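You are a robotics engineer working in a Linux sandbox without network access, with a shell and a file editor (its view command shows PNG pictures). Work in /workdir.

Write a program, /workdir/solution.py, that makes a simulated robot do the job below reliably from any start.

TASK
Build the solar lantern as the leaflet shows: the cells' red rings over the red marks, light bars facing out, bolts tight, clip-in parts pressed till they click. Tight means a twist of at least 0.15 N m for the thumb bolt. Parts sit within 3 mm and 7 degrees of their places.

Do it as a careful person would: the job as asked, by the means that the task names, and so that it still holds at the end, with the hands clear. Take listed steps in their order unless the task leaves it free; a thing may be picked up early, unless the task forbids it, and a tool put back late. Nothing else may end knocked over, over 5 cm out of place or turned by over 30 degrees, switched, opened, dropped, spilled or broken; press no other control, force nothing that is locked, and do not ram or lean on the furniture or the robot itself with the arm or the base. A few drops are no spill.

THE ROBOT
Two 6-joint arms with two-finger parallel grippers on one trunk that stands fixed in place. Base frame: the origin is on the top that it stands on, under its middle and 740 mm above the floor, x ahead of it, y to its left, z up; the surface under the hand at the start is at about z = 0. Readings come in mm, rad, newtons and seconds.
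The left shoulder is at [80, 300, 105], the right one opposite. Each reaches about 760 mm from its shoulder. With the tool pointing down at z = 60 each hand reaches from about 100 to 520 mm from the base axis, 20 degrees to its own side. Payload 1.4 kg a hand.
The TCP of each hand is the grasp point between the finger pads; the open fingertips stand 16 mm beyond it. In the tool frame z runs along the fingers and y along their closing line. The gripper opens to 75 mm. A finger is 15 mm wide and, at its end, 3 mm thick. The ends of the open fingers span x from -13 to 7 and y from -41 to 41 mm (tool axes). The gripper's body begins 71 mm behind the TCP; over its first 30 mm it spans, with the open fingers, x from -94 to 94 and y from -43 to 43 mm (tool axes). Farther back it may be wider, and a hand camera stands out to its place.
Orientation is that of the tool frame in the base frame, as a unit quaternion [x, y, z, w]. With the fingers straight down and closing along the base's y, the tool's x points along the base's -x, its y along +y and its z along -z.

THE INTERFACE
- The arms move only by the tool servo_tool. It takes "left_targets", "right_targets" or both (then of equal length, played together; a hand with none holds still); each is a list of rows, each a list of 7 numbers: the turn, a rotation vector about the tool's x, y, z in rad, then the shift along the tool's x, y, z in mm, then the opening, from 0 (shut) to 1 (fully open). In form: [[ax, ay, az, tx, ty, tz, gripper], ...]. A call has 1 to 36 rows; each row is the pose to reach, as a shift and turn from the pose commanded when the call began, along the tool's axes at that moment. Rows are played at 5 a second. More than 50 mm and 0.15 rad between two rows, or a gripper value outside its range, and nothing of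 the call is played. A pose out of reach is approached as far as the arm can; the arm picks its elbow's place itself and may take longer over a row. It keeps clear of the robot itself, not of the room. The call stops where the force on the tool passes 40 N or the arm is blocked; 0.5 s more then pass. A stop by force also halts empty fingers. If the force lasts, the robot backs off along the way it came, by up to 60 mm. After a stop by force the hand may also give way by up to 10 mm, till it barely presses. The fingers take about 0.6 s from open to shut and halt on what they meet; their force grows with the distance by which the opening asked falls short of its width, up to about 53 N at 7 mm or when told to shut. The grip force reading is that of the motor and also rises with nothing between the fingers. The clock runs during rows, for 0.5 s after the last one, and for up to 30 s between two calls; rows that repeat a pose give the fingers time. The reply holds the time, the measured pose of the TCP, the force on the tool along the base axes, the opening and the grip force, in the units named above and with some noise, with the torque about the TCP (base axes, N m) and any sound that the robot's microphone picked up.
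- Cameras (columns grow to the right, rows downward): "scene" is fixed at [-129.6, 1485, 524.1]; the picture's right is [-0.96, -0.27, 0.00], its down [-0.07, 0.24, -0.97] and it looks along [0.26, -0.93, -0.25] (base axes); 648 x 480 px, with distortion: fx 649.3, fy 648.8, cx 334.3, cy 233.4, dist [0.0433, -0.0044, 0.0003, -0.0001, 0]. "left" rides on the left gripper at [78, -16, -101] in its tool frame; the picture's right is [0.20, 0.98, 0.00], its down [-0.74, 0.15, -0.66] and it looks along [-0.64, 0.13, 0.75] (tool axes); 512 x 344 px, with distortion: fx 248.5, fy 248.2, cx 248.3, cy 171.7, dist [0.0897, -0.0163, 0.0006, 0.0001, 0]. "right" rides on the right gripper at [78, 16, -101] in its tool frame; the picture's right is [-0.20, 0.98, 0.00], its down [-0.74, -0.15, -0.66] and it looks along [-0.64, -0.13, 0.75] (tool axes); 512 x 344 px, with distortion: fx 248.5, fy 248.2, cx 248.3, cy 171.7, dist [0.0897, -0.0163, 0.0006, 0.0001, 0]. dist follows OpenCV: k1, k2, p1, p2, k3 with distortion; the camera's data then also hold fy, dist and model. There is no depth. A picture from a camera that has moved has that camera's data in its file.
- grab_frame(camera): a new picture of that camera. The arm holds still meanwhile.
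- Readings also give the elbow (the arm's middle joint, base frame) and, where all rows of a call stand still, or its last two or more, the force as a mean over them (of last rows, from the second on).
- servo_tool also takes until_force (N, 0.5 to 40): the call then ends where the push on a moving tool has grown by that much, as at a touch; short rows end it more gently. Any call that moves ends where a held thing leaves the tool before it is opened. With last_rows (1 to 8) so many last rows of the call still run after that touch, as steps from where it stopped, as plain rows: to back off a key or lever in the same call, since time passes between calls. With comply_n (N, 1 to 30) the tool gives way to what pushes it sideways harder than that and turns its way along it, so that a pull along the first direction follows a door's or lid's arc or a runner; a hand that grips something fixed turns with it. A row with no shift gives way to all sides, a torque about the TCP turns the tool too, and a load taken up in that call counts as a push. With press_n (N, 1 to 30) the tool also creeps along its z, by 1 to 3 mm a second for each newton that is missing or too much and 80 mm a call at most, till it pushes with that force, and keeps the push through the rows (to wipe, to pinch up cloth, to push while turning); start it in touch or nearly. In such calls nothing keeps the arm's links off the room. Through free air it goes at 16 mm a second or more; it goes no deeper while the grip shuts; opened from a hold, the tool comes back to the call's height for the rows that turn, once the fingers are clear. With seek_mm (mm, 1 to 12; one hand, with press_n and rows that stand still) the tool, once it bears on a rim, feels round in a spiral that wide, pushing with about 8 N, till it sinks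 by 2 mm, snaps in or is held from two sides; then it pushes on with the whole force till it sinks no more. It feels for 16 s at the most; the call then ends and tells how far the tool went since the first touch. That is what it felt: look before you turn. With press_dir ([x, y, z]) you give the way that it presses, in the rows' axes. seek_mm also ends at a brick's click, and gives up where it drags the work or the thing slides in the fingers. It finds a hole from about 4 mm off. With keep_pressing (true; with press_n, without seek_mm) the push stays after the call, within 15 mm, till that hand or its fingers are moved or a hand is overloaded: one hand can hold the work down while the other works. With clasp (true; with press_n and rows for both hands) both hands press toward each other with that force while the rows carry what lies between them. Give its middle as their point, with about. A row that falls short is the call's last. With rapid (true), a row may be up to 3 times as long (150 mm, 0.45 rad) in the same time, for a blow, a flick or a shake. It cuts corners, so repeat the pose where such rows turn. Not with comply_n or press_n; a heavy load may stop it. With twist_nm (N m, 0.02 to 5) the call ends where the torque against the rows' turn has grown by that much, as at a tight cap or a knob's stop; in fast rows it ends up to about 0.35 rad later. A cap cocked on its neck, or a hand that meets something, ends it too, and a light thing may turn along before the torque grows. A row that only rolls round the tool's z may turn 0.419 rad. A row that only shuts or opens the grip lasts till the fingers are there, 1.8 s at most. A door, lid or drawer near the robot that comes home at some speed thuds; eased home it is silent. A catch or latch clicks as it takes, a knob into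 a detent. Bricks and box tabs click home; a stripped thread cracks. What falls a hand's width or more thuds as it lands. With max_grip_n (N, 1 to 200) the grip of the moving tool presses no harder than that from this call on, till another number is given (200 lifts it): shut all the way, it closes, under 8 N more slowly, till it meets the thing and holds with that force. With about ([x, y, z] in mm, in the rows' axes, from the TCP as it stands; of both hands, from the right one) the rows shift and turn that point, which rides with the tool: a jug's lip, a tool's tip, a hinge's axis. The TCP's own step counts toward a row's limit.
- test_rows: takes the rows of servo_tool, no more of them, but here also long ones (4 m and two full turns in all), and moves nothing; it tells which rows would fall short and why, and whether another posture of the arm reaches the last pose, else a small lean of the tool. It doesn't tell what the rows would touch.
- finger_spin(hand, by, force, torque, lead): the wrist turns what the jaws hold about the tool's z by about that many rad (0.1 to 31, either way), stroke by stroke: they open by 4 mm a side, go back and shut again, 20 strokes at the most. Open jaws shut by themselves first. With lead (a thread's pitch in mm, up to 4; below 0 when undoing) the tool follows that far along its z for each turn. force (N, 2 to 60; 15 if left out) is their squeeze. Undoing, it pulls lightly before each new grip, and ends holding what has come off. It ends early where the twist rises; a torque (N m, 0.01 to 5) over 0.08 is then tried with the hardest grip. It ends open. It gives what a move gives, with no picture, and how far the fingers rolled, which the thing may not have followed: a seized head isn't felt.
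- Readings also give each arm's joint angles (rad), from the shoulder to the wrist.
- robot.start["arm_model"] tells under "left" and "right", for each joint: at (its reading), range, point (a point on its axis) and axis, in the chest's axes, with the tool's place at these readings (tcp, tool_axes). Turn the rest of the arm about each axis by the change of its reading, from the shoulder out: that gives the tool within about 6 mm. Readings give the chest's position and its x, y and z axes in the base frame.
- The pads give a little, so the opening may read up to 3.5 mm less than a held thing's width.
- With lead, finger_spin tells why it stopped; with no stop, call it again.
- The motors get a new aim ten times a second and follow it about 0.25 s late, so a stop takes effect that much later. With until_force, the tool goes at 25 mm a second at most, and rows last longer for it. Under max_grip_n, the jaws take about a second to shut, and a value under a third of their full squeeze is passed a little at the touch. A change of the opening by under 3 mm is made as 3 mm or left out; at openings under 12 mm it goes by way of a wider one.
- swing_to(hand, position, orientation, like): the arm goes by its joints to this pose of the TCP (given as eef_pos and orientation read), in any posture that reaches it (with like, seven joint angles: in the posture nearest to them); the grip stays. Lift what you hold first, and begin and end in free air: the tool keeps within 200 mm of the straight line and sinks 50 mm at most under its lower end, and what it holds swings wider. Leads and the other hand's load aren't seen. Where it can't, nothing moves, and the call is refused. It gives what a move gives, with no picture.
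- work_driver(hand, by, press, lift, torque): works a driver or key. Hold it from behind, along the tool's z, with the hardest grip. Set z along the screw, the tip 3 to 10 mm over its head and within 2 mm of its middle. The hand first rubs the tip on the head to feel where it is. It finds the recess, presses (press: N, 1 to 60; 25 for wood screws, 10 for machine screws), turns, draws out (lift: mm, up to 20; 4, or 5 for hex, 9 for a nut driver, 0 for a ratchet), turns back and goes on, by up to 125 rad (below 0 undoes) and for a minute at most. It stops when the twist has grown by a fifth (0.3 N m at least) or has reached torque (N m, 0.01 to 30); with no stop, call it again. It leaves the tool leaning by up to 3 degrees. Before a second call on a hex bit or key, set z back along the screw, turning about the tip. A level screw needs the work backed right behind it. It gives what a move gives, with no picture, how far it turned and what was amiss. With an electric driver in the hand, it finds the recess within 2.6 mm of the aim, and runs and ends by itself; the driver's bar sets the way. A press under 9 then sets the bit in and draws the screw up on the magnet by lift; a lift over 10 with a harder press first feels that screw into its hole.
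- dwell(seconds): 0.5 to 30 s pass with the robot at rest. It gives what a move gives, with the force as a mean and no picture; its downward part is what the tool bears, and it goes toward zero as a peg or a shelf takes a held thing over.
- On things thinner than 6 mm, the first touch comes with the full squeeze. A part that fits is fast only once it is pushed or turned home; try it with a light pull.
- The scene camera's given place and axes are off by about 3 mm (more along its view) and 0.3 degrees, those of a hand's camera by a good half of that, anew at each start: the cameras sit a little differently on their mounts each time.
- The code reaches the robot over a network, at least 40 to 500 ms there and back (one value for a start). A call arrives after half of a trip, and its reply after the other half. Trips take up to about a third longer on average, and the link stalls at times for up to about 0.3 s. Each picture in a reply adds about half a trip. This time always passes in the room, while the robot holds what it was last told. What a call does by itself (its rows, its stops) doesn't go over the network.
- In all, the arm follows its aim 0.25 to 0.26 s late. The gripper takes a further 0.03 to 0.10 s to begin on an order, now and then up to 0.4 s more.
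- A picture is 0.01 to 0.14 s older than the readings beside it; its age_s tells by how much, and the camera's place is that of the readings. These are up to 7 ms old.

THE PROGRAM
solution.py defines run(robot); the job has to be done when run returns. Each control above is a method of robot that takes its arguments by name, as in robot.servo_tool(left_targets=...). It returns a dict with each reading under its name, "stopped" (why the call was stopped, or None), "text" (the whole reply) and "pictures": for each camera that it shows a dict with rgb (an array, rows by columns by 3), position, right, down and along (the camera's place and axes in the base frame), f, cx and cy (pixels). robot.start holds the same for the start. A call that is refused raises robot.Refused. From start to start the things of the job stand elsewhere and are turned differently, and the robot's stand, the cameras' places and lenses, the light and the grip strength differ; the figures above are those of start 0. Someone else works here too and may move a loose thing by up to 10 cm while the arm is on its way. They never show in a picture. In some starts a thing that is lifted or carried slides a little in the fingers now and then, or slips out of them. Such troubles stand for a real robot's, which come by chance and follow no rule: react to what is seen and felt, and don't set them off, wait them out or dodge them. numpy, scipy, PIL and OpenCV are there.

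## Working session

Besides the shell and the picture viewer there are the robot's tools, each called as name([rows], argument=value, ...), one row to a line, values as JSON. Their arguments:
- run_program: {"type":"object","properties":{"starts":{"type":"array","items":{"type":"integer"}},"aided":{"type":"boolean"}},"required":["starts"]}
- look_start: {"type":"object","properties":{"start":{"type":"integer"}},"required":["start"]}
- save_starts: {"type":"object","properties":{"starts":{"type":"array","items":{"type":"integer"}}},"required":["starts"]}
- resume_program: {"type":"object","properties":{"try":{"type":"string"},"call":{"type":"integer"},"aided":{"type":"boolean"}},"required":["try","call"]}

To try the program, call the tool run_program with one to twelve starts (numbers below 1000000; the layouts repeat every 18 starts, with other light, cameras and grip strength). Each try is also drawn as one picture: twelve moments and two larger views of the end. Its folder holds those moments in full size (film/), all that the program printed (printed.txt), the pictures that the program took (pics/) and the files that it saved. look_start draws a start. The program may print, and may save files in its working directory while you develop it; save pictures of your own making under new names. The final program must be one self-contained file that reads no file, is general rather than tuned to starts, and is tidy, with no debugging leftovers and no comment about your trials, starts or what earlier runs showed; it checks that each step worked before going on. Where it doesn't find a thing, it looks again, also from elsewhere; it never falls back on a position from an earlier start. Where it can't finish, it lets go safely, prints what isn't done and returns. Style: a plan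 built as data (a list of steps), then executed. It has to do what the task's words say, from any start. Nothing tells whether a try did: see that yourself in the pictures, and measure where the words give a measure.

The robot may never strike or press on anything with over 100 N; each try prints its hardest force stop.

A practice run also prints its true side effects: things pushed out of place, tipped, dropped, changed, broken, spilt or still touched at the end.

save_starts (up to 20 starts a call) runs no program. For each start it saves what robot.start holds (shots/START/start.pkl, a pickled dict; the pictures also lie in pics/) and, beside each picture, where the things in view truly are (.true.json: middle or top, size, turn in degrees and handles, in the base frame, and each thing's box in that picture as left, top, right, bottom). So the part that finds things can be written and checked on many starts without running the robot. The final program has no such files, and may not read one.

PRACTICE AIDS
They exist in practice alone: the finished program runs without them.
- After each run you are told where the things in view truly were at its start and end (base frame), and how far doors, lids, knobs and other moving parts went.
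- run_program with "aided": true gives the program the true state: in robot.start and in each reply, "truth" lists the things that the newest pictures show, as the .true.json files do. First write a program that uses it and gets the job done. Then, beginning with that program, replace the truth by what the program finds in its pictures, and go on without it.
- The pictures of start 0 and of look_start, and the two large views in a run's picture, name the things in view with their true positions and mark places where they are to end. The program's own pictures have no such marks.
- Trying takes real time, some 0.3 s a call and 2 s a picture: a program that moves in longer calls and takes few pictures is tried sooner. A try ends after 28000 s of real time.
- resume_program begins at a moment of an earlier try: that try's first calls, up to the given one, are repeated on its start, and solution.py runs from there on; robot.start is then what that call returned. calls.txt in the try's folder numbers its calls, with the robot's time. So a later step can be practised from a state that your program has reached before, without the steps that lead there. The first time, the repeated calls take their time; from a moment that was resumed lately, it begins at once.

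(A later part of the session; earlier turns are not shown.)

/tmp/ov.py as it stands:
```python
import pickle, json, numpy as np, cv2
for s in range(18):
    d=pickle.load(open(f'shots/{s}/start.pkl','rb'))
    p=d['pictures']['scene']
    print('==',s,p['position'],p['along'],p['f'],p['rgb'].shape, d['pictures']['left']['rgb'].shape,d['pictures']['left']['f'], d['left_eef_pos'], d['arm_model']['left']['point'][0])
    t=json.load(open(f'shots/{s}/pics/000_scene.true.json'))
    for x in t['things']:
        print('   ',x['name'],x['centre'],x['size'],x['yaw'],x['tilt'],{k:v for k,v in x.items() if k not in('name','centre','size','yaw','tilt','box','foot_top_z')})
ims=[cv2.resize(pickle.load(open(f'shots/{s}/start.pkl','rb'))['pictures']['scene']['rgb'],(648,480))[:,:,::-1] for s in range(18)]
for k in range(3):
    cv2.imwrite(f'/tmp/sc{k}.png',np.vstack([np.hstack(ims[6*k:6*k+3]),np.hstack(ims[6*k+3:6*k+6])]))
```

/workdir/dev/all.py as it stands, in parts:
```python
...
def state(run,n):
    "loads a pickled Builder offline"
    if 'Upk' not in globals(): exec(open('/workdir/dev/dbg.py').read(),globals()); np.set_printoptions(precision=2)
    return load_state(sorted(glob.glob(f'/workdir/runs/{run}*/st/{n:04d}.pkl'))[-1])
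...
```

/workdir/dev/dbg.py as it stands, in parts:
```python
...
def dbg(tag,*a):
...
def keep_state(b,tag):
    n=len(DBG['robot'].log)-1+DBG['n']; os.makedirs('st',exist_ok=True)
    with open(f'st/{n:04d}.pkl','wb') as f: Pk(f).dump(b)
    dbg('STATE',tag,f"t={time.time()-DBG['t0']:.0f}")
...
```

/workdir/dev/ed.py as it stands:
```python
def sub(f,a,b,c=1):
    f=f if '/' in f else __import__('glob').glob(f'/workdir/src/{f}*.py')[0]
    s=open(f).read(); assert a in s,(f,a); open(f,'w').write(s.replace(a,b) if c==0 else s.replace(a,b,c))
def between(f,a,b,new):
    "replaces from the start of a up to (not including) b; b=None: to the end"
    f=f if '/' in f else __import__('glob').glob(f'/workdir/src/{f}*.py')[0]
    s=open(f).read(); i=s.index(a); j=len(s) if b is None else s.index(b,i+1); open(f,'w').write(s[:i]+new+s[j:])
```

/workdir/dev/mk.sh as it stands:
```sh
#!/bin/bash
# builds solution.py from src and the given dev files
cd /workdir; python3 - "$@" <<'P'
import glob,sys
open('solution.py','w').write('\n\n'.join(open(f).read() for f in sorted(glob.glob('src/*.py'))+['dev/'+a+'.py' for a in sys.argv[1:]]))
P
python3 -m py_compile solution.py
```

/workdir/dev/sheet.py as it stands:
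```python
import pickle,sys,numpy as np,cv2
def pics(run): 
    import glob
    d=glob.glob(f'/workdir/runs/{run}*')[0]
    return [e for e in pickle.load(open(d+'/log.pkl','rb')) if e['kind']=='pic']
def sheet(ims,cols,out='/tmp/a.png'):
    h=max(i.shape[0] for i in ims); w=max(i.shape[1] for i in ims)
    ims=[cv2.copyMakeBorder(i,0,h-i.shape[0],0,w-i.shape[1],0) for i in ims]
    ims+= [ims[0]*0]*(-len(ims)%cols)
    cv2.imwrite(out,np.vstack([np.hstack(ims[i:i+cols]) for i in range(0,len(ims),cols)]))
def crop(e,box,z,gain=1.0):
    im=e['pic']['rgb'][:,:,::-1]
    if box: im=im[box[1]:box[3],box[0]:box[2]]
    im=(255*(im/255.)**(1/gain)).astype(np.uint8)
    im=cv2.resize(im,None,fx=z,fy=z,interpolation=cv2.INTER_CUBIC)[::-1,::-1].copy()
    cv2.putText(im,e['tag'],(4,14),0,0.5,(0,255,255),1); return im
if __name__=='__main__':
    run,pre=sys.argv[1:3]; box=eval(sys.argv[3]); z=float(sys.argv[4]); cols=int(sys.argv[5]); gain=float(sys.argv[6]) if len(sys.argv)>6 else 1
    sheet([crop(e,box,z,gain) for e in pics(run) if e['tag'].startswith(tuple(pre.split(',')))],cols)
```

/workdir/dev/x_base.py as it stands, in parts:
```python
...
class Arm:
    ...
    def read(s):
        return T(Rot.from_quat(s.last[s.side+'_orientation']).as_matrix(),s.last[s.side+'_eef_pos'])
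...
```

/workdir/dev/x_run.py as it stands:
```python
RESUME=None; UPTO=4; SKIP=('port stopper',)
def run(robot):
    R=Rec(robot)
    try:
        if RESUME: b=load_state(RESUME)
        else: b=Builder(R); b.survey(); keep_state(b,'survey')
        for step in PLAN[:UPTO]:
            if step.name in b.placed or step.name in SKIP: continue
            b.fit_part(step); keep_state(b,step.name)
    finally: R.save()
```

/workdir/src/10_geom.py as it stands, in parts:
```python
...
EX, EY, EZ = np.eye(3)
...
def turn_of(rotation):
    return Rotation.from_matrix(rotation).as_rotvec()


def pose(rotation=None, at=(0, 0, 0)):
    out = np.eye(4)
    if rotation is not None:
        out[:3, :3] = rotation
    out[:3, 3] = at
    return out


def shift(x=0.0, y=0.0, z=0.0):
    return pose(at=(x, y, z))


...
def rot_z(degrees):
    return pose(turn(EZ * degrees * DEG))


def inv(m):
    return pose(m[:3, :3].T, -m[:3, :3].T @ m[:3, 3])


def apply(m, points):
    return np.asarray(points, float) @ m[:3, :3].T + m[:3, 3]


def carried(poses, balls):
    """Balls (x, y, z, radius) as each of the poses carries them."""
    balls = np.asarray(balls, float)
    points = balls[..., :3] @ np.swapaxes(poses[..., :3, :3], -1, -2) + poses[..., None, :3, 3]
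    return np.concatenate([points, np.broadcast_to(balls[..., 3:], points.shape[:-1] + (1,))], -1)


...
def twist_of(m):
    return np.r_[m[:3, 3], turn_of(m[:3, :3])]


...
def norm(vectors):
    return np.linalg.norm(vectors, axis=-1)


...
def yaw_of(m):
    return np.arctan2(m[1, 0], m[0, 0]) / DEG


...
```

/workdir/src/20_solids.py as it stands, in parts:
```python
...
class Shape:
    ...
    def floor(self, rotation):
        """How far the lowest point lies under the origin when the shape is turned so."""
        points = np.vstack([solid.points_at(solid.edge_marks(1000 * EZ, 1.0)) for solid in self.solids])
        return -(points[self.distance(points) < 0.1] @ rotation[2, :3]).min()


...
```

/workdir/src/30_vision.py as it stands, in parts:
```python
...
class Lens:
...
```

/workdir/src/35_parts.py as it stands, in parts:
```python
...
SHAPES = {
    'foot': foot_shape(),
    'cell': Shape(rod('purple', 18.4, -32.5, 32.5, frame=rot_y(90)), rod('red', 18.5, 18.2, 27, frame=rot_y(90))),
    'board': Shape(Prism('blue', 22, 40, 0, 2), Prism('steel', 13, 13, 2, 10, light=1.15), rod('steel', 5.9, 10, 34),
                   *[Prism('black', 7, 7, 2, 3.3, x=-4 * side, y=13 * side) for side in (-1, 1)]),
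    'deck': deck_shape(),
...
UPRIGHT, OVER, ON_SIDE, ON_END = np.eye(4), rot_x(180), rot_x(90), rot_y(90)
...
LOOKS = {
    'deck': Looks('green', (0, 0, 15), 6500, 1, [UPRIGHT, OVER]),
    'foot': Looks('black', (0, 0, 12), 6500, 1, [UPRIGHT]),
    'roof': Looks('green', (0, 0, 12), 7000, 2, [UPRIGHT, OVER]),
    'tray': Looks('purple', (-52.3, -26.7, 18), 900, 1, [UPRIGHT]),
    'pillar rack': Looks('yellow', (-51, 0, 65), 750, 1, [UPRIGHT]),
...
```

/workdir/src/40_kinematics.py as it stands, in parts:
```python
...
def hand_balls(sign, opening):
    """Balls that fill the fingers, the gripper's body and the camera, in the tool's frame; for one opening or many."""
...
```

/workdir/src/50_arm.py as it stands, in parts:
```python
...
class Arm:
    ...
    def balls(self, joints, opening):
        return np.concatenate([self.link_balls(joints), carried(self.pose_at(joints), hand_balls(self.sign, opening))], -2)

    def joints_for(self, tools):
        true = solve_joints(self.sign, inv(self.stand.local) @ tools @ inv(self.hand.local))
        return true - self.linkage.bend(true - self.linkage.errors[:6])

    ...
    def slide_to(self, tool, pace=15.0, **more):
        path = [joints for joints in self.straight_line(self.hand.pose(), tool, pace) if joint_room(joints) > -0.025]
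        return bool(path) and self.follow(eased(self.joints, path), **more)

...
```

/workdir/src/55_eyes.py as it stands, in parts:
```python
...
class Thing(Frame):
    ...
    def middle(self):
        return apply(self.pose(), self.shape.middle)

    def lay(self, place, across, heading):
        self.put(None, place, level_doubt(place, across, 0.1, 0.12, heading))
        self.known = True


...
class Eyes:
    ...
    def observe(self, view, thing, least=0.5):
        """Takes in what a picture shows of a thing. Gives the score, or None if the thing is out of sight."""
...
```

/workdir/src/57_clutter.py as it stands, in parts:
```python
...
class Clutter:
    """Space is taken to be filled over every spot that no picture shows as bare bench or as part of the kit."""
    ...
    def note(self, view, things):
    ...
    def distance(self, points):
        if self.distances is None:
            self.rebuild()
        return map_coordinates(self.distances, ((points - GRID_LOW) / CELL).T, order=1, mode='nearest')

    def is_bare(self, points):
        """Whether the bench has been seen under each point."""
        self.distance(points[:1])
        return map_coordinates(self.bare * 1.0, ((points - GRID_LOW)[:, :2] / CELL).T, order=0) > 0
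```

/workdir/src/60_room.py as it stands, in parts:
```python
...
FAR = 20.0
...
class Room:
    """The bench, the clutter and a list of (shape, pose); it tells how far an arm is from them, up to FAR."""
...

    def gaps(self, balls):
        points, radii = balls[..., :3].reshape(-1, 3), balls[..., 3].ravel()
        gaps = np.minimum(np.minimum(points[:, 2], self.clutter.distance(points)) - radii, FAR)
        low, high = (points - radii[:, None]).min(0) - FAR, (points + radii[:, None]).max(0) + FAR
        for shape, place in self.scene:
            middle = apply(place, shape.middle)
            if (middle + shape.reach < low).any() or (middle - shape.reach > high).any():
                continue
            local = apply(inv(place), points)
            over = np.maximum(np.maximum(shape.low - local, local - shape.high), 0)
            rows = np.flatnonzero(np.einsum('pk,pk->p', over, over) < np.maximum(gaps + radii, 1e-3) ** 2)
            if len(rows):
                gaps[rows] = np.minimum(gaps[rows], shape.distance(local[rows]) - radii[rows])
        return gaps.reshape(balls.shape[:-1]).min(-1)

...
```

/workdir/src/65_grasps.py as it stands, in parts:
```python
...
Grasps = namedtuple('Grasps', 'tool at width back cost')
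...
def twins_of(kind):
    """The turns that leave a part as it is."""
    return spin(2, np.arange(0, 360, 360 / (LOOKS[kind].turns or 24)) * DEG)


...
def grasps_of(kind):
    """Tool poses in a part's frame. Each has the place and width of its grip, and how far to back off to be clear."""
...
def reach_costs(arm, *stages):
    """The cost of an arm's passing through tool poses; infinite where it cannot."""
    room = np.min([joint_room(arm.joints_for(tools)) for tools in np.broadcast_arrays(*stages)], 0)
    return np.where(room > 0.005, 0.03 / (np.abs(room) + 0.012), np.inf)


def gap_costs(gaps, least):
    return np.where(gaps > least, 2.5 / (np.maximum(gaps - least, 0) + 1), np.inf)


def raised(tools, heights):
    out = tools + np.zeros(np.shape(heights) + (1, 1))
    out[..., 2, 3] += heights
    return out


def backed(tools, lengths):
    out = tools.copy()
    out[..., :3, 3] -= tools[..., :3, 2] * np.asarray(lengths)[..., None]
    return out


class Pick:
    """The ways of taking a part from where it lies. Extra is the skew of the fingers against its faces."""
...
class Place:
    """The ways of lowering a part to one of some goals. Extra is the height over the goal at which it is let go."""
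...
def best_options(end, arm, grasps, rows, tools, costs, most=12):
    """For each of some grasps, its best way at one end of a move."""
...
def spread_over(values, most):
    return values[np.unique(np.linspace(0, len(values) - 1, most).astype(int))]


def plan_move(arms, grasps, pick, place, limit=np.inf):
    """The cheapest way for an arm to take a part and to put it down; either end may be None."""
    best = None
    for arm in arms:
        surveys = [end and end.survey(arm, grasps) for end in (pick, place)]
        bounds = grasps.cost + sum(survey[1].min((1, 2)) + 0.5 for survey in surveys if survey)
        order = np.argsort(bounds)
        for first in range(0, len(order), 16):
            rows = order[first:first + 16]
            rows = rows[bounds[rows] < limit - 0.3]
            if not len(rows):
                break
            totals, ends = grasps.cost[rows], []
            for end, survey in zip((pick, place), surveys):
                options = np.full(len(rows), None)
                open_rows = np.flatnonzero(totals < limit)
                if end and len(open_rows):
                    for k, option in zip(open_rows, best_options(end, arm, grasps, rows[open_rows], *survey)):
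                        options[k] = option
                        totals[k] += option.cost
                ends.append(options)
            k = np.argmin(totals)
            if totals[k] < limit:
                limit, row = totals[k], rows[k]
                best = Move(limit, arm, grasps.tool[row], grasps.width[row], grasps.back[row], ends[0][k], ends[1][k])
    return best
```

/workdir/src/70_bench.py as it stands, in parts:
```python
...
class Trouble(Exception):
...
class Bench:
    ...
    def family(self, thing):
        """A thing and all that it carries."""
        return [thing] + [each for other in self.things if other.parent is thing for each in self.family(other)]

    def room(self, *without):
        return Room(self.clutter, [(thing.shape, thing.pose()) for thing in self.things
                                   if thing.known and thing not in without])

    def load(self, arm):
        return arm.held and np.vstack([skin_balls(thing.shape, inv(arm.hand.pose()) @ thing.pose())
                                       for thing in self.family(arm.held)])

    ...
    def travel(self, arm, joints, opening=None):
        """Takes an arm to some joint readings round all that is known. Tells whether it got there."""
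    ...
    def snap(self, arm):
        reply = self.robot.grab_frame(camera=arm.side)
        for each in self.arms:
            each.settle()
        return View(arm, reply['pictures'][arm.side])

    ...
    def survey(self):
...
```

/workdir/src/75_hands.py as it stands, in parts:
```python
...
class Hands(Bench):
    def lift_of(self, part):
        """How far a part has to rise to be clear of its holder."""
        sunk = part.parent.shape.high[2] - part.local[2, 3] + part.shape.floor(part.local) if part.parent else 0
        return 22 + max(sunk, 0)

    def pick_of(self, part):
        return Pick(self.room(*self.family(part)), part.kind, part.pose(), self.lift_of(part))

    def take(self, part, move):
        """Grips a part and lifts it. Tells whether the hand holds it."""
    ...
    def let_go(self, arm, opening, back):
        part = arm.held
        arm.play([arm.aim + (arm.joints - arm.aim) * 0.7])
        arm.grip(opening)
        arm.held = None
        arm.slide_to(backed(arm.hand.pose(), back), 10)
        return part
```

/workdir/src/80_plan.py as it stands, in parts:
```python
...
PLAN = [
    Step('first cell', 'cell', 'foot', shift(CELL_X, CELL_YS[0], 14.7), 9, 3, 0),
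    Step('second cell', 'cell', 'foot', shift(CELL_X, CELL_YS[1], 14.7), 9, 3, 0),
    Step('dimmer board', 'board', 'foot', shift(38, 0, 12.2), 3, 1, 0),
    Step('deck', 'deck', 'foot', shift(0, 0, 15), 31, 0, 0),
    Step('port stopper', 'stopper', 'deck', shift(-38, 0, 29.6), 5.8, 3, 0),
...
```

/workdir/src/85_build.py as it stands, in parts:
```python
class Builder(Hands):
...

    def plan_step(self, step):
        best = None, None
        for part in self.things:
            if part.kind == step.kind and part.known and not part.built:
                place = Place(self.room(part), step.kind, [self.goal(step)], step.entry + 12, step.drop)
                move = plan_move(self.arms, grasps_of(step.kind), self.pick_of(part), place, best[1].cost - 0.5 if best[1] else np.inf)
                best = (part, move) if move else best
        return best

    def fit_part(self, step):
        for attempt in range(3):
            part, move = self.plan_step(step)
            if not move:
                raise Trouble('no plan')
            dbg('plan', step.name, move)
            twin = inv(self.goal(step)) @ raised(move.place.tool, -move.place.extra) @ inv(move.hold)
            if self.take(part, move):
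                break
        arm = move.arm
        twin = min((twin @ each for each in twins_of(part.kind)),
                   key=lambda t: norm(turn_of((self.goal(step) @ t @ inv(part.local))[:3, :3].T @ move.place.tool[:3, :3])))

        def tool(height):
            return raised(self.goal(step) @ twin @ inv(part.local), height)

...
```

```bash
cd /workdir
python3 - <<'E'
exec(open('/workdir/dev/ed.py').read())
sub('60',"        gaps = np.minimum(np.minimum(points[:, 2], self.clutter.distance(points)) - radii, FAR)","        gaps = np.minimum(points[:, 2], self.clutter.distance(points)) if self.clutter else points[:, 2]\n        gaps = np.minimum(gaps - radii, FAR)")
sub('65',"def plan_move(","""def some_grasps(kind, most=800):
    grasps = grasps_of(kind)
    rows = np.random.default_rng(0).permutation(len(grasps.cost))[:most]
    return Grasps(*[column[rows] for column in grasps])


def end_costs(end, arm, grasps):
    \"\"\"The cost of each grasp at one end of a move.\"\"\"
    tools, costs = end.survey(arm, grasps)
    totals = costs.min((1, 2))
    rows = np.flatnonzero(np.isfinite(totals))
    if len(rows):
        totals[rows] = [option.cost for option in best_options(end, arm, grasps, rows, tools, costs, 4)]
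    return totals


def spot_costs(arm, kind, grasps, costs, spots, seat, scene, hover, drop=0):
    \"\"\"For each spot, the least cost of a grasp on a part that sits in a scene there. The grasps have their own costs.\"\"\"
    twins = twins_of(kind)[::1 if LOOKS[kind].turns else 3]
    local = raised(seat @ twins @ grasps.tool[:, None], drop)
    which, twin = np.nonzero(np.isfinite(costs)[:, None] & (local[..., 2, 2] < 0.2))
    if not len(which):
        return np.full(len(spots), np.inf)
    local = local[which, twin]
    gaps = Room(None, scene).gaps(carried(local, hand_balls(arm.sign, grasps.width[which] + 5)))
    costs = costs[which] + gap_costs(gaps, 0.5) + 2 * (1 + local[:, 2, 2])
    rows = np.argsort(costs)[:np.isfinite(costs).sum()]
    rows = np.r_[rows[:25], spread_over(rows[25:], 75)] if len(rows) > 100 else rows
    tools = spots[:, None] @ local[rows]
    reach = reach_costs(arm, tools, raised(tools, hover - drop), backed(tools, grasps.back[which[rows]]))
    return (costs[rows] + reach).min(1, initial=np.inf)


def plan_move(""")
E
cat > src/78_sites.py <<'E'
# ---------------------------------------------------------------- choosing places on the bench

REGRASP = 12.0


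def free_spots(room, shape, rest, places, headings, clear=14):
    """Poses on the bare bench at which a shape has room, and a cost for what stands near them."""
    spots = np.array([shift(x, y) @ rot_z(heading) for x, y in places for heading in headings])
    skin = spread_over(apply(rest, shape.skin), 80)
    skin[:, 2] = 0
    bare = room.clutter.is_bare(carried(spots, np.c_[skin, skin[:, 2]])[..., :3].reshape(-1, 3)).reshape(len(spots), -1)
    gaps = room.gaps(carried(spots, np.c_[skin + 22 * EZ, np.full(len(skin), 8)]), floor=False)
    low = room.gaps(carried(spots, np.c_[skin + 6 * EZ, np.zeros(len(skin))]), floor=False)
    rows = (low > clear) & (gaps > clear - 8) & (bare.mean(1) > 0.3)
    funnel = [(*apply(rest, shape.middle)[:2], z, radius) for z, radius in ((45, 70), (100, 100), (160, 130))]
    crowding = sum(np.maximum(10 - room.gaps(carried(spots[rows], [ball]), floor=False), 0) for ball in funnel)
    return spots[rows], crowding / 25 + (FAR - low[rows]) / 4


def table_grasps(arm, kind, grasps, rest):
    """The grasps' costs with the part lying free on the bench."""
    tools = shift(z=SHAPES[kind].floor(rest)) @ rest @ twins_of(kind)[::1 if LOOKS[kind].turns else 6] @ grasps.tool[:, None]
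    gaps = Room(None, []).gaps(carried(tools, hand_balls(arm.sign, grasps.width[:, None] + 10)))
    return gap_costs(gaps, 0.8).min(1)
E
python3 - <<'E'
exec(open('/workdir/dev/ed.py').read())
between('60','    def gaps(self, balls):','        low, high =','''    def gaps(self, balls, floor=True):
        points, radii = balls[..., :3].reshape(-1, 3), balls[..., 3].ravel()
        gaps = np.minimum(points[:, 2] - radii if floor else FAR + 0 * radii, FAR)
        if self.clutter:
            gaps = np.minimum(gaps, self.clutter.distance(points) - radii)
''')
sub('85',"    def plan_step(self, step):",'''    def rate_sites(self, steps):
        """Poses for the foot, with the costs of doing the steps there."""
        lantern = self.family(self.foot)
        places = [(x, y) for x in range(150, 431, 28) for y in range(-180, 331, 34)]
        sites, costs = free_spots(self.room(*lantern), self.foot.shape, UPRIGHT, places, range(0, 360, 20))
        keep = np.argsort(costs + norm(sites[:, :2, 3] - (230, 0)) / 40)[:360]
        sites, costs = np.r_[[self.foot.pose()], sites[keep]], np.r_[0, costs[keep]]
        scene = [(thing.shape, inv(self.foot.pose()) @ thing.pose()) for thing in lantern]
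        gone, table = list(lantern), {}
        for step in steps:
            part = next((thing for thing in self.things if thing.kind == step.kind and thing not in gone), None)
            gone.append(part)
            if part.known and step.kind not in ('knob', 'core', 'globe', 'disc', 'pillar'):
                grasps, least = some_grasps(step.kind), np.inf
                pick = Pick(self.room(*gone), step.kind, part.pose(), self.lift_of(part))
                for arm in self.arms:
                    picks = end_costs(pick, arm, grasps)
                    if step.kind in ('stopper', 'handle'):
                        picks = np.minimum(picks, REGRASP / 2 + table_grasps(arm, step.kind, grasps, part.looks.rests[0]))
                    least = np.minimum(least, spot_costs(arm, step.kind, grasps, grasps.cost + picks, sites, step.seat, scene,
                                                         step.entry + 12, min(step.drop, 16)))
                costs = costs + np.minimum(least, 40)
                table[step.name] = least
            scene = scene + [(part.shape, step.seat)]
        return sites, costs, table

    def plan_step(self, step):''')
E
cat > dev/t_site.py <<'E'
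exec(open('/workdir/dev/all.py').read())
def builder(s):
    B,A,views,things=pickle.load(open(f'/tmp/w{s}.pkl','rb')); b=Builder.__new__(Builder); b.belief=B; b.arms=list(A.values()); b.things=things; b.clutter=Clutter(); b.eyes=Eyes(B,things)
    b.foot=things[1]; b.placed={'foot':(b.foot,UPRIGHT)}
    for t in things: t.built=False
    for a in b.arms: a.lens=Lens({'rgb':views[0].picture.rgb,'f':1,'cx':0,'cy':0}); v=[v for v in views if v.arm is a][0]; vars(a.lens).update({k:getattr(v.picture,k) for k in vars(a.lens)})
    for v in views: b.clutter.note(v,things)
    return b
if __name__=='__main__':
  for s in map(int,sys.argv[1:]):
    b=builder(s); t0=time.time(); sites,costs,table=b.rate_sites(PLAN)
    print(s,len(sites),f'{time.time()-t0:.0f}s',[k[:1]+k[-4:] for k in table] if s==int(sys.argv[1]) else '')
    for k in [0,*np.argsort(costs)[:2]]: print('  ',sites[k][:2,3].round(),round(yaw_of(sites[k])),round(costs[k]),np.array([v[k] for v in table.values()]).round(),flush=True)
E
(python3 dev/t_site.py 0 1 2 3 4 5 6 7 8 > /tmp/f1.txt 2>&1 &  python3 dev/t_site.py 9 10 11 12 13 14 15 16 17 > /tmp/f2.txt 2>&1; wait); cat /tmp/f1.txt /tmp/f2.txt
```

```text
0 149 27s ['fcell', 'scell', 'doard', 'ddeck', 'ppper', 'lar 1', 'lar 2', 'lar 3', 'lar 4', 'rroof', 'tlt 1', 'tlt 2', 'sanel', 'hndle']
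   [289.  12.] 173 107 [ 5. inf  5.  3. 13.  3.  4.  4.  4.  4.  4.  4.  7.  7.]
   [318.  24.] 20 76 [ 8.  4.  5.  3. 13.  3.  5.  4.  4.  4.  4.  4.  8.  7.]
   [262.  24.] 0 78 [ 8.  4.  5.  3. 13.  3.  5.  3.  4.  4.  4.  4.  6.  7.]
1 313 16s 
   [286. -98.] 101 111 [ 5.  5.  5.  3. 13.  3.  4.  3.  4.  4.  4.  4. inf 13.]
   [150. -78.] -100 76 [ 5.  4.  5.  3. 13.  3.  3.  3.  3.  4.  4.  5.  7. 13.]
   [150. -78.] 80 77 [ 5.  4.  5.  3. 13.  3.  3.  4.  4.  4.  4.  5.  7. 13.]
2 290 17s 
   [380.   8.] 96 142 [10.  4.  5.  3.  8. inf  4.  4.  4.  4.  5.  5. inf  7.]
   [150. 126.] -80 64 [5. 4. 5. 3. 8. 3. 3. 3. 3. 4. 5. 4. 6. 7.]
   [150. 126.] -60 64 [5. 4. 5. 3. 8. 3. 3. 3. 4. 4. 5. 4. 6. 7.]
3 361 18s 
   [321. -93.] -166 95 [ 5.  6.  5.  3.  8.  3.  3.  3.  4.  6.  4.  4. inf  3.]
   [290. -44.] 140 60 [5. 4. 5. 3. 8. 3. 4. 3. 4. 4. 4. 4. 7. 3.]
   [290. -44.] -40 61 [4. 4. 5. 3. 9. 3. 3. 3. 4. 4. 4. 4. 7. 3.]
4 285 18s 
   [306. -73.] -27 108 [ 5.  4.  5.  3. 13.  3.  3.  3.  4.  4.  4.  4. inf 12.]
   [346. -10.] -80 74 [ 4.  6.  5.  3. 13.  3.  3.  3.  4.  4.  4.  5.  8.  7.]
   [262. -78.] 60 74 [ 8.  4.  5.  3. 13.  3.  3.  4.  4.  3.  4.  4.  7.  8.]
5 275 16s 
   [412. 100.] 152 131 [ 4.  4.  5.  3.  8. inf  4.  3. inf  4.  4.  5.  7.]
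   [150. -10.] 120 57 [4. 4. 5. 3. 8. 3. 3. 3. 4. 3. 4. 4. 6.]
   [150. -10.] 140 57 [4. 5. 5. 3. 8. 3. 3. 3. 4. 3. 4. 4. 6.]
6 339 18s 
   [321. -67.] -125 76 [ 4.  5.  5.  3. 13.  3.  3.  3.  3.  5.  4.  5. 12.  7.]
   [346. -78.] -120 75 [ 5.  5.  5.  3. 13.  3.  3.  3.  3.  4.  4.  5. 12.  7.]
   [321. -67.] -125 76 [ 4.  5.  5.  3. 13.  3.  3.  3.  3.  5.  4.  5. 12.  7.]
7 331 17s 
   [267. -11.] -5 105 [ 8.  4.  5.  3. 13.  3.  3.  3.  4.  4.  4.  4.  7. inf]
   [290.  58.] 20 71 [ 8.  4.  5.  3. 13.  3.  3.  4.  4.  3.  4.  4.  6.  7.]
   [290.  58.] 0 71 [ 8.  4.  5.  3. 13.  3.  3.  4.  4.  4.  4.  4.  6.  7.]
8 265 17s 
   [ 198. -153.] -173 142 [ 5.  6.  5.  3. 13.  3.  3.  3.  4. inf  4.  5. inf  7.]
   [290. -44.] -80 71 [ 5.  4.  5.  3. 13.  3.  3.  3.  4.  4.  4.  4.  7.  7.]
   [262. -44.] 60 72 [ 5.  4.  5.  3. 13.  3.  3.  4.  4.  4.  4.  4.  6.  6.]
9 361 24s ['fcell', 'scell', 'doard', 'ddeck', 'ppper', 'lar 1', 'lar 2', 'lar 3', 'lar 4', 'rroof', 'tlt 1', 'tlt 2', 'sanel']
   [369. 299.] 156 98 [ 5.  4.  5.  3. 14.  3.  3.  3.  4. inf  4.  4.  6.]
   [369. 299.] 156 98 [ 5.  4.  5.  3. 14.  3.  3.  3.  4. inf  4.  4.  6.]
   [150. -78.] 120 99 [ 4.  4.  5.  3. 13.  3.  3.  3.  4. inf  4.  4.  7.]
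10 227 15s 
   [379.  59.] -86 217 [ 5. inf  5.  3. 13.  3.  4. 10.  4.  4. inf inf inf  6.]
   [318.  24.] 160 109 [ 5.  4.  5.  3. 13.  3.  4.  3.  4.  4. inf  9.  7.  7.]
   [346.  24.] 160 110 [ 5.  4.  5.  3. 13.  3.  4.  3.  4.  4. inf  9.  7.  6.]
11 361 19s 
   [276.  29.] 2 71 [ 8.  4.  5.  3. 13.  3.  4.  3.  4.  3.  4.  5.  6.  6.]
   [150. 126.] -80 68 [ 5.  4.  5.  3. 13.  3.  4.  3.  3.  3.  4.  4.  6.  8.]
   [290.  58.] 160 68 [ 4.  5.  5.  3. 13.  3.  4.  4.  4.  3.  4.  4.  6.  7.]
12 218 17s 
   [153. -64.] -12 104 [ 8.  4.  5.  3.  8.  3.  4.  3.  4.  4.  5.  4.  8. inf]
   [150. -78.] 100 69 [5. 4. 5. 3. 8. 4. 4. 4. 4. 4. 5. 4. 7. 9.]
   [150.  58.] 60 73 [8. 4. 5. 3. 8. 3. 4. 4. 3. 4. 4. 4. 7. 8.]
13 361 18s 
   [272. 305.] -96 63 [ 4.  5.  5.  3. 13.  3.  3.  3.  5.  4.  4.  4.  6.]
   [206.  24.] 120 60 [ 4.  4.  5.  3. 13.  3.  3.  3.  4.  3.  4.  4.  6.]
   [206.  24.] 100 60 [ 4.  4.  5.  3. 13.  3.  3.  3.  4.  3.  4.  4.  6.]
14 344 18s 
   [274. -84.] -88 105 [ 4.  5.  5.  3.  8.  3.  3.  3.  4.  4.  4.  4. inf 13.]
   [234. -78.] -80 71 [ 4.  4.  5.  3.  8.  3.  3.  3.  4.  4.  4.  4.  7. 13.]
   [234. -78.] 100 72 [ 4.  4.  5.  3.  8.  4.  4.  4.  4.  4.  4.  4.  7. 13.]
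15 361 17s 
   [365.  96.] -130 124 [ 8. inf  7.  3. 13.  3.  3.  3.  9.  4.  4.  4.  7. 14.]
   [290.  92.] 20 74 [8. 5. 7. 3. 9. 3. 6. 4. 4. 3. 4. 5. 6. 8.]
   [290. 126.] 20 74 [9. 5. 7. 3. 9. 3. 6. 4. 4. 3. 5. 5. 6. 7.]
16 361 16s 
   [166. -79.] -175 180 [ 8. inf  5.  3. 13.  3.  4.  4.  4. inf  4.  4.  8. inf]
   [150. -78.] 80 72 [ 6.  5.  5.  3. 13.  3.  4.  4.  4.  4.  5.  4.  7.  8.]
   [178. -78.] 80 72 [ 6.  5.  5.  3. 13.  3.  4.  4.  4.  4.  5.  4.  7.  7.]
17 233 14s 
   [ 208. -210.] -11 107 [ 6.  5.  5.  4. 13.  3.  3.  3.  4.  4.  6.  4. inf  6.]
   [178. 126.] -80 74 [ 4.  4.  5.  3. 13.  3.  3.  3.  3.  4.  4.  5.  6. 13.]
   [150. 126.] -80 75 [ 5.  4.  5.  3. 13.  3.  3.  3.  4.  4.  4.  5.  6. 13.]
```

```bash
cd /workdir && python3 - <<'E'
exec(open('/workdir/dev/ed.py').read())
sub('85',"    def plan_step(self, step):",'''    def set_down(self, part, goal):
        """Moves a part to another place on the bench."""
        for attempt in range(3):
            place = Place(self.room(*self.family(part)), part.kind, [goal], 22, 0)
            move = plan_move(self.arms, grasps_of(part.kind), self.pick_of(part), place)
            if not move:
                return False
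            dbg('plan', 'shift ' + part.kind, move)
            if self.take(part, move):
                break
        arm = move.arm
        goal = min((goal @ twin for twin in twins_of(part.kind)),
                   key=lambda each: norm(turn_of((each @ inv(part.local))[:3, :3].T @ move.place.tool[:3, :3])))
        if not self.travel(arm, arm.joints_for(raised(goal @ inv(part.local), 22))):
            raise Trouble('no way')
        view = self.snap(arm)
        dbg('sight', self, view, [part], self.eyes.observe(view, part), twist_of(part.local))
        arm.slide_to(raised(goal @ inv(part.local), 4), 6)
        arm.slide_to(raised(goal @ inv(part.local), -2), 2, free=False)
        dbg('down', twist_of(inv(goal) @ part.pose()))
        rest = rot_z(yaw_of(part.pose() @ inv(goal))) @ goal
        rest[:2, 3] = part.pose()[:2, 3]
        self.let_go(arm, move.place.opening, move.back)
        part.lay(rest, 3, 3)
        view = self.snap(arm)
        dbg('after', self, view, [part], self.eyes.observe(view, part), twist_of(inv(goal) @ part.pose()))
        return True

    def stand_foot(self, steps):
        sites, costs, _ = self.rate_sites(steps)
        costs[0] -= 4
        for row in np.argsort(costs)[:12]:
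            if row == 0 or self.set_down(self.foot, sites[row]):
                return

    def relay(self, part, step):
        """Lays a part down so that a hand can take it the way that its step needs."""
        grasps, room = some_grasps(part.kind), self.room(part)
        pick, place = self.pick_of(part), Place(room, part.kind, [self.goal(step)], step.entry + 12, step.drop)
        picks, places = ([grasps.cost + end_costs(end, arm, grasps) for arm in self.arms] for end in (pick, place))
        spots = [(x, y) for x in range(180, 461, 56) for y in range(-330, 451, 60)]
        options = []
        for number, rest in enumerate(part.looks.rests):
            rest = shift(z=part.shape.floor(rest)) @ rest
            frames, costs = free_spots(room, part.shape, rest, spots, range(0, 360, 30), 18)
            rows = np.argsort(costs + norm(frames[:, :2, 3] - part.middle()[:2]) / 300)[:240]
            frames, costs = frames[rows], costs[rows] + 3 * number
            for end in (picks, places):
                costs += np.min([spot_costs(arm, part.kind, grasps, own, frames, rest, [], 22)
                                 for arm, own in zip(self.arms, end)], 0)
            options += [(cost, frame @ rest) for cost, frame in zip(costs, frames) if np.isfinite(cost)]
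        for _, goal in sorted(options, key=lambda option: option[0])[:25]:
            if plan_move(self.arms, grasps, Pick(room, part.kind, goal, 22), place) and self.set_down(part, goal):
                return True
        return False

    def plan_step(self, step):''')
sub('85',"""            if not move:
                raise Trouble('no plan')
""","""            if not move:
                if self.relay(next(thing for thing in self.things if thing.kind == step.kind and not thing.built), step):
                    continue
                raise Trouble('no plan')
""")
sub('75',"""        return 22 + max(sunk, 0)""","""        return 22 + max(sunk, 0)""")
sub('dev/x_run.py',"keep_state(b,'survey')","b.stand_foot(PLAN); keep_state(b,'survey')")
sub('dev/x_run.py',"UPTO=4; SKIP=('port stopper',)","UPTO=7; SKIP=()")
E
dev/mk.sh dbg x_run
```

```text
(no output)
```

run_program(starts=[0], aided=true)

```text
start 0: the program crashed; ended at 468 s after 220 calls; force stops 0; side effects: ln foot is still touched; picture: runs/013_start0/film.png
truly, at the start (base frame, mm): lantern foot middle [282.0, 14.0, 10.0], turned 174.0 degrees; dimmer board middle [207.0, 176.0, 37.0], turned -122.0 degrees; lantern deck middle [415.0, 238.0, 20.0], turned -84.0 degrees; lamp core middle [410.0, 117.0, 19.0], turned -119.0 degrees; light bar middle [373.0, -101.0, 29.0], turned -95.0 degrees; light bar middle [369.0, -143.0, 29.0], turned -95.0 degrees; light bar middle [365.0, -185.0, 29.0], turned -95.0 degrees; light bar middle [361.0, -227.0, 29.0], turned -95.0 degrees; mirror disc middle [206.0, -87.0, 9.0], turned -91.0 degrees; lantern pillar middle [452.0, -160.0, 54.0], turned -83.0 degrees; lantern pillar middle [459.0, -208.0, 54.0], turned -83.0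 degrees; lantern roof middle [501.0, 213.0, 8.0], turned -92.0 degrees; lantern cell middle [235.0, 248.0, 16.0], turned -122.0 degrees; lantern cell middle [265.0, 229.0, 16.0], turned 58.0 degrees; port stopper middle [264.0, -134.0, 6.0], turned 24.0 degrees; thumb bolt middle [466.0, -258.0, 74.0], turned -82.0 degrees
truly, at the end (base frame, mm): lantern foot middle [287.0, 11.0, 10.0], turned 173.0 degrees; dimmer board middle [356.0, 55.0, 10.0], turned 54.0 degrees; lantern deck middle [325.0, 43.0, 37.0], turned 16.0 degrees; lamp core middle [410.0, 117.0, 19.0], turned -119.0 degrees; light bar middle [373.0, -101.0, 29.0], turned -95.0 degrees; light bar middle [369.0, -143.0, 29.0], turned -95.0 degrees; light bar middle [365.0, -185.0, 29.0], turned -95.0 degrees; light bar middle [361.0, -227.0, 29.0], turned -95.0 degrees; lantern globe middle [196.0, -213.0, 37.0], turned -172.0 degrees; mirror disc middle [206.0, -87.0, 9.0], turned -91.0 degrees; lantern pillar middle [452.0, -160.0, 54.0], turned -83.0 degrees; lantern pillar middle [459.0, -208.0, 54.0], turned -83.0 degrees; lantern roof middle [501.0, 213.0, 8.0], turned -92.0 degrees; lantern cell middle [298.0, 80.0, 9.0], turned 2.0 degrees; lantern cell middle [318.0, 19.0, 24.0], turned 19.0 degrees; dimmer knob middle [149.0, 37.0, 8.0], turned -57.0 degrees
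Traceback (most recent call last):
  File "solution.py", line 2336, in run
    b.fit_part(step); keep_state(b,step.name)
    ~~~~~~~~~~^^^^^^
  File "solution.py", line 2219, in fit_part
    if self.take(part, move):
       ~~~~~~~~~^^^^^^^^^^^^
  File "solution.py", line 1981, in take
    raise Trouble(f'no way to the {part.kind}')
<run_path>.Trouble: no way to the knob
```

```bash
cd /workdir && cat runs/013_start0/dbg.txt; python3 dev/ov.py 013 0 999 7 260 only=sight,after
```

```text
34 plan shift foot left c4.0 w56 | lean 0 x0 o74 c1.0 | lean 0 x0 o68 c1.0
36 pre l 0.83 [-0.7  1.2  0.  -0.  -0.1 -0.1]
40 at [-0.1 -0.2 -1.   0.2  0.  -0.1]
41 width 55.80 56
43 # stopped in row 4 (left hand): the held thing left the tool; the commanded pose is now the measured one
46 sight l 0.09 [ 0.1  0.  21.5  3.1  0.   0. ]
48 down [ 1.2  0.3  9.4 -0.  -0.   0. ]
52 after l 0.18 [1.2 0.3 0.  0.  0.  0.3]
52 STATE survey t=84
52 plan first cell left c5.7 w65 | lean 0 x0 o75 c0.9 | lean 0 x0 o75 c1.6
54 pre l 0.70 [-0.6 -1.   0.4  0.   1.1  1.3]
57 at [-0.2 -0.8  0.4  0.   0.1 -0. ]
58 width 64.00 65.00
63 sight l [0.14 0.63] [ 0.2  0.1 17.4  2.2  2.3 -0. ]
63 sight r [0.23 0.49] [ 0.2  0.1 17.4  2.2  2.3 -0. ]
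63 offset [-1.7 -0.4 21.4 -0.   0.2 -2. ]
67 over [-1.  -0.2 10.6 -0.   0.1  0.1]
68 down [-0.3  0.2  9.9 -0.1  0.1  0.1]
69 spiral [-0.3  0.1 10.1 -0.3  0.4  0.2]
70 spiral [-1.4 -0.8 10.2 -0.3  0.3  0. ]
71 home [-1.4 -0.7 10.  -0.2  0.3 -0. ]
72 pushed [-0.8  0.3 -2.6] [-0.6  1.2 26.5]
73 let off [-0.   0.4 -0.8] [-1.5  2.8  4.4]
73 pressed [-1.4 -0.5  9.2 -0.9  0.1 -0.3]
78 after l [0.18 0.59] [-0.   0.   7.2  0.3  1.4  0. ]
78 after r [0.21 0.62] [-0.   0.   8.4  0.2  0.8  0.1]
78 STATE first cell t=112
78 plan shift cell left c4.2 w65 | lean 6 x0 o75 c1.1 | lean 6 x0 o75 c0.6
80 pre l 0.79 [ 0.2 -0.4  0.1 -0.1  0.   0.1]
83 at [ 0.  -1.   0.2  0.2  0.2  0.1]
84 width 64.00 65.00
87 sight l 0.61 [-0.6  0.1 15.5  2.2 -2.2 -0.1]
89 down [-0.1  0.3  1.3  0.   0.  -0. ]
93 after l 0.58 [0.2 0.9 0.  0.  0.  0.4]
93 plan second cell left c5.8 w65 | lean 0 x0 o75 c0.9 | lean 0 x0 o75 c1.7
95 pre l 0.75 [-0.6 -0.8  0.   0.   0.1 -0.8]
98 at [ 0.6  0.3  0.3 -0.1 -0.1 -0.3]
99 width 63.80 65.00
104 sight l [0.13 0.52] [-0.4 -0.1 18.1 -2.2 -2.2 -0. ]
104 sight r [0.29 0.63] [-0.5 -0.  18.2 -2.2 -2.2 -0. ]
104 offset [-2.5 -1.4 23.  -0.9  1.9 -0.3]
108 over [ 0.  -1.  12.5 -0.  -0.   0. ]
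109 down [ 2.  -0.8  9.5 -0.4 -0.3  0.2]
110 spiral [ 2.  -1.1  9.6 -0.5 -0.1 -0.1]
111 spiral [ 1.  -1.9  9.8 -0.5 -0.4  0.3]
112 home [ 0.8 -1.9  9.5 -0.6 -0.4  0.2]
113 pushed [-2.4  1.3 -2.4] [ 1.1 -0.6 28.4]
114 let off [-0.1  0.6  0.2] [ 2.6 -1.3  6.8]
114 pressed [ 0.8 -1.5  9.7 -1.1 -0.7  0.1]
119 after l [0.09 0.02] [-0. -0.  0.  0.  0.  0.]
119 after r [0.30 0.22] [-0. -0.  0.  0.  0.  0.]
119 STATE second cell t=154
119 plan dimmer board left c7.9 w13 | lean 6 x0 o31 c0.8 | lean 6 x0 o16 c3.7
121 pre l 0.64 [ 0.8  0.4 -0.2  0.2 -0.5  1.3]
124 at [ 0.6  0.1  0.1  0.2  0.  -0.3]
125 width 11.80 13
130 sight l [0.12 0.46] [ 0.1 -0.  21.   2.2 -2.2 -0.1]
130 sight r [0.20 0.40] [ 0.1 -0.  21.   2.2 -2.2 -0.1]
130 offset [-4.5  1.8 19.   0.   0.2 -0.1]
134 over [-2.   0.9  5.6  0.3  0.3 -0. ]
135 down [ 0.   0.7  1.6 -0.2 -0.   0.2]
136 spiral [ 0.4  0.8  1.7 -0.3 -0.2  0.3]
137 spiral [ 0.2  0.5  1.6 -0.2  0.2 -0.1]
138 pushed [-1.9  0.8 -2.9] [ 1.3 -0.4 23. ]
139 let off [-0.6  0.2 -1.1] [-0.2  0.8  5. ]
139 pressed [-0.4  0.4  0.5 -1.   0.3  0.1]
144 after l [0.16 0.28] [0. 0. 0. 0. 0. 0.]
144 after r [0.24 0.49] [0. 0. 0. 0. 0. 0.]
144 STATE dimmer board t=176
144 plan deck left c2.9 w56 | lean 12 x0 o74 c0.8 | lean 12 x0 o68 c0.6
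146 pre l 0.61 [ 0.5  3.2 -0.  -0.   0.1  0.3]
151 at [ 0.5  0.  -0.1 -0.2  0.2  0.1]
152 width 55.80 56
158 sight l [None 0.39] [-2.9 -0.  22.3 -3.1  0.  -0.3]
158 sight r [0.25 0.39] [-2.9 -0.  22.3 -3.1  0.  -0.3]
158 offset [-3.5  4.1 38.5  0.4  0.9  0.1]
162 over [-0.9  1.4 33.9  0.4 -0.1 -0.1]
163 down [-0.9  1.4 22.5  0.   0.4  0.3]
164 home [ 6.7 -0.7  7.2  0.2 -2.4 -0.3]
165 pushed [-3.3  4.2 -5.4] [ 0.6  0.3 24.3]
166 let off [-0.2  0.7 -0.6] [-0.6  0.6  5.6]
166 pressed [ 6.4 -0.1  6.6 -0.  -2.2  0.1]
171 after l [None 0.48 0.49] [0. 0. 0. 0. 0. 0.]
171 after r [0.26 0.47 0.38] [0. 0. 0. 0. 0. 0.]
171 STATE deck t=214
171 plan shift stopper right c5.7 w20 | lean 0 x0 o38 c1.2 | lean 0 x0 o32 c1.1
174 pre r 0.82 [-0.   0.5 -1.3  0.6  0.1  0. ]
179 at [ 1.7 -1.   1.   0.2  0.6 -0.3]
180 width 19.00 20
183 sight r 0.54 [-13.2  -0.   11.5  -2.1  -0.   -2.3]
185 down [ 0.1  2.  -2.6 -0.   0.   0. ]
189 after r 0.79 [-0.   2.1 -1.3 -0.3  0.1  0. ]
189 plan port stopper right c10.2 w20 | lean 36 x0 o38 c1.9 | lean 54 x3 o32 c4.5
191 pre r 0.71 [-0.   0.4  0.9 -0.2  0.  -0. ]
196 at [-0.5  0.8 -1.5 -0.1  0.2 -0.2]
197 width 18.80 20
203 sight r [0.17 0.37 0.41] [ 8.5 -0.  22.4  0.  -2.2  0. ]
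203 sight l [0.16 0.58 0.32] [ 8.5 -0.  22.3  0.  -2.2  0. ]
203 offset [-4.8 -6.2 12.9  7.5  6.   1.7]
207 over [ 0.6  0.6  9.3  0.3 -0.2  0. ]
208 down [ 0.4  3.4  8.2  1.3 -0.4 -0.3]
209 spiral [-0.9  2.1  7.7  0.4  0.3 -0.4]
210 spiral [-1.4  1.3  7.6  0.3  0.1 -0.3]
215 after r [0.24 0.15 0.03] [-0.3  2.5  4.4 -9.1 -3.  -0.6]
215 after l [0.15 0.18 0.05] [-0.3  2.5  4.4 -9.1 -3.  -0.6]
215 STATE port stopper t=268
215 plan dimmer knob left c4.8 w15 | lean 6 x0 o33 c1.1 | lean 10 x0 o27 c1.0
216 # left hand out of reach, approached as far as the arm can: row 9 (row 9: the arm would meet the other arm; short by 4.0 mm and 0.017 rad)
217 REFUSED swing_to it found no way there; nothing moved
218 # left hand out of reach, approached as far as the arm can: row 1 (row 1: the arm would meet the other arm; short by 37.0 mm and 0.105 rad)
219 REFUSED swing_to it found no way there; nothing moved
220 # left hand out of reach, approached as far as the arm can: row 1 (row 1: the arm would meet the other arm; short by 37.0 mm and 0.105 rad)
```

```bash
cd /workdir && python3 dev/ov.py 013 0 78 4 420 full plain; python3 - <<'E'
import pickle
L=pickle.load(open('/workdir/runs/013_start0/log.pkl','rb'))
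for i in (41,42,43,44,216):
    n,k,r=L[i]; print(i,n,{a:b for a,b in k.items() if 'targets' not in a},r['stopped'],r['left_eef_pos'],r['left_gripper_width'],r['left_grip_force'],r['left_contact_force'],[ (t['name'],t['centre']) for t in r.get('truth') or [] if 'foot' in t['name']])
print(L[43][2]['text']); print(L[43][2].keys())
import numpy as np; print(np.array(L[43][1]['left_targets']).round(2))
E
```

```text
41 servo_tool {'max_grip_n': 200} None [286.1, 22.7, 22.9] 55.8 53.1 [-1.1, 1.1, 2.0] [('lantern foot', [283.0, 14.0, 10.0])]
42 servo_tool {} None [285.8, 25.1, 35.8] 55.8 52.8 [-0.6, 1.0, -4.2] [('lantern foot', [282.0, 16.0, 22.0])]
43 servo_tool {} stopped in row 4 (left hand): the held thing left the tool; the commanded pose is now the measured one [295.2, 20.8, 75.0] 1.4 0.1 [2.3, -1.7, 0.7] [('lantern foot', [287.0, 11.0, 10.0])]
44 swing_to {'hand': 'left', 'position': [295.2295246446971, 20.756363829713337, 74.92293732909272], 'like': [0.8129693820515719, 0.45662162608125534, 0.0, 1.452154049301504, 1.173605589168104, 1.5849883880437245, 0.5619401730497526], 'orientation': [0.12491889951462612, 0.9916999359108056, -0.013301916587476304, 0.027378178786371016]} None [295.4, 20.9, 74.9] 0.0 38.1 [0.0, 0.2, 0.8] [('lantern foot', [287.0, 11.0, 10.0])]
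216 servo_tool {} None [268.7, 34.2, 142.5] 31.2 0.0 [12.8, 8.1, 20.5] [('lantern foot', [287.0, 11.0, 10.0])]
time: 104.3
left_eef_pos: [295.2, 20.8, 75.0]
left_orientation: [0.125, 0.992, -0.013, 0.027]
left_contact_force: [2.3, -1.7, 0.7]
left_torque: [0.02, 0.05, 0.04]
left_gripper_width: 1.4
left_grip_force: 0.1
left_joint angles: [0.813, 0.457, 0.0, 1.452, 1.173, 1.585, 0.562]
left_elbow: [153.9, 201.2, 342.0]
right_eef_pos: [251.4, -389.9, 200.7]
right_orientation: [0.214, 0.961, -0.037, 0.171]
right_contact_force: [-0.5, -0.2, -0.9]
right_torque: [-0.01, 0.01, 0.0]
right_gripper_width: 0.0
right_grip_force: 38.5
right_joint angles: [-0.44, -0.333, 0.0, 1.792, 1.333, 1.569, 0.0]
right_elbow: [-0.1, -272.1, 355.0]
left joints allow a turn about the tool's z of: [2.793, -1.396]
chest position: [-0.0, -0.0, 104.9]
chest axes: [[1.0, 0.0, 0.0], [0.0, 1.0, 0.0], [0.0, 0.0, 1.0]]
stopped in row 4 (left hand): the held thing left the tool; the commanded pose is now the measured one
dict_keys(['stopped', 'text', 'time', 'left_eef_pos', 'left_orientation', 'left_contact_force', 'left_torque', 'left_gripper_width', 'left_grip_force', 'left_joint angles', 'left_elbow', 'right_eef_pos', 'right_orientation', 'right_contact_force', 'right_torque', 'right_gripper_width', 'right_grip_force', 'right_joint angles', 'right_elbow', "left joints allow a turn about the tool's z of", 'chest position', 'chest axes', 'stopped in row 4 (left hand)', 'truth', 'pictures'])
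[[ 3.000e-02 -4.000e-02 -0.000e+00 -3.910e+00 -3.180e+00 -1.526e+01
   0.000e+00]
 [ 8.000e-02 -9.000e-02 -0.000e+00 -8.460e+00 -6.820e+00 -3.744e+01
   0.000e+00]
 [ 7.000e-02 -9.000e-02  1.200e-01 -5.330e+00 -3.100e+00 -3.010e+01
   0.000e+00]
 [ 6.000e-02 -9.000e-02  2.300e-01 -3.630e+00  1.880e+00 -2.829e+01
   0.000e+00]
 [ 5.000e-02 -9.000e-02  3.400e-01 -2.820e+00  7.150e+00 -2.649e+01
   0.000e+00]
 [ 5.000e-02 -9.000e-02  4.500e-01 -2.150e+00  1.189e+01 -2.484e+01
   0.000e+00]
 [ 4.000e-02 -9.000e-02  5.600e-01 -1.970e+00  1.641e+01 -2.326e+01
   0.000e+00]
 [ 3.000e-02 -9.000e-02  6.700e-01 -2.280e+00  2.071e+01 -2.174e+01
   0.000e+00]
 [ 3.000e-02 -9.000e-02  7.800e-01 -2.980e+00  2.466e+01 -2.028e+01
   0.000e+00]
 [ 2.000e-02 -8.000e-02  9.000e-01 -4.050e+00  2.825e+01 -1.887e+01
   0.000e+00]
 [ 1.000e-02 -8.000e-02  1.010e+00 -5.510e+00  3.148e+01 -1.751e+01
   0.000e+00]
 [ 1.000e-02 -8.000e-02  1.120e+00 -7.210e+00  3.424e+01 -1.617e+01
   0.000e+00]
 [ 0.000e+00 -7.000e-02  1.230e+00 -9.150e+00  3.652e+01 -1.486e+01
   0.000e+00]
 [-0.000e+00 -7.000e-02  1.340e+00 -1.132e+01  3.837e+01 -1.358e+01
   0.000e+00]
 [-0.000e+00 -6.000e-02  1.450e+00 -1.356e+01  3.966e+01 -1.229e+01
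   0.000e+00]
 [-1.000e-02 -6.000e-02  1.560e+00 -1.587e+01  4.044e+01 -1.100e+01
   0.000e+00]
 [-1.000e-02 -5.000e-02  1.680e+00 -1.822e+01  4.074e+01 -9.720e+00
   0.000e+00]
 [-1.000e-02 -5.000e-02  1.790e+00 -2.047e+01  4.048e+01 -8.410e+00
   0.000e+00]
 [-2.000e-02 -4.000e-02  1.900e+00 -2.260e+01  3.971e+01 -7.070e+00
   0.000e+00]
 [-2.000e-02 -4.000e-02  2.010e+00 -2.460e+01  3.849e+01 -5.720e+00
   0.000e+00]
 [-2.000e-02 -3.000e-02  2.120e+00 -2.633e+01  3.676e+01 -4.320e+00
   0.000e+00]
 [-2.000e-02 -2.000e-02  2.230e+00 -2.777e+01  3.459e+01 -2.880e+00
   0.000e+00]
 [-2.000e-02 -2.000e-02  2.340e+00 -2.891e+01  3.206e+01 -1.410e+00
   0.000e+00]
 [-2.000e-02 -1.000e-02  2.460e+00 -2.963e+01  2.913e+01  1.100e-01
   0.000e+00]
 [-2.000e-02 -0.000e+00  2.570e+00 -2.993e+01  2.587e+01  1.690e+00
   0.000e+00]
 [-2.000e-02 -0.000e+00  2.650e+00 -2.987e+01  2.343e+01  2.810e+00
   0.000e+00]
 [-2.000e-02  0.000e+00  2.680e+00 -2.981e+01  2.239e+01  3.290e+00
   0.000e+00]
 [-2.000e-02  0.000e+00  2.680e+00 -2.981e+01  2.239e+01  3.290e+00
   0.000e+00]]
```

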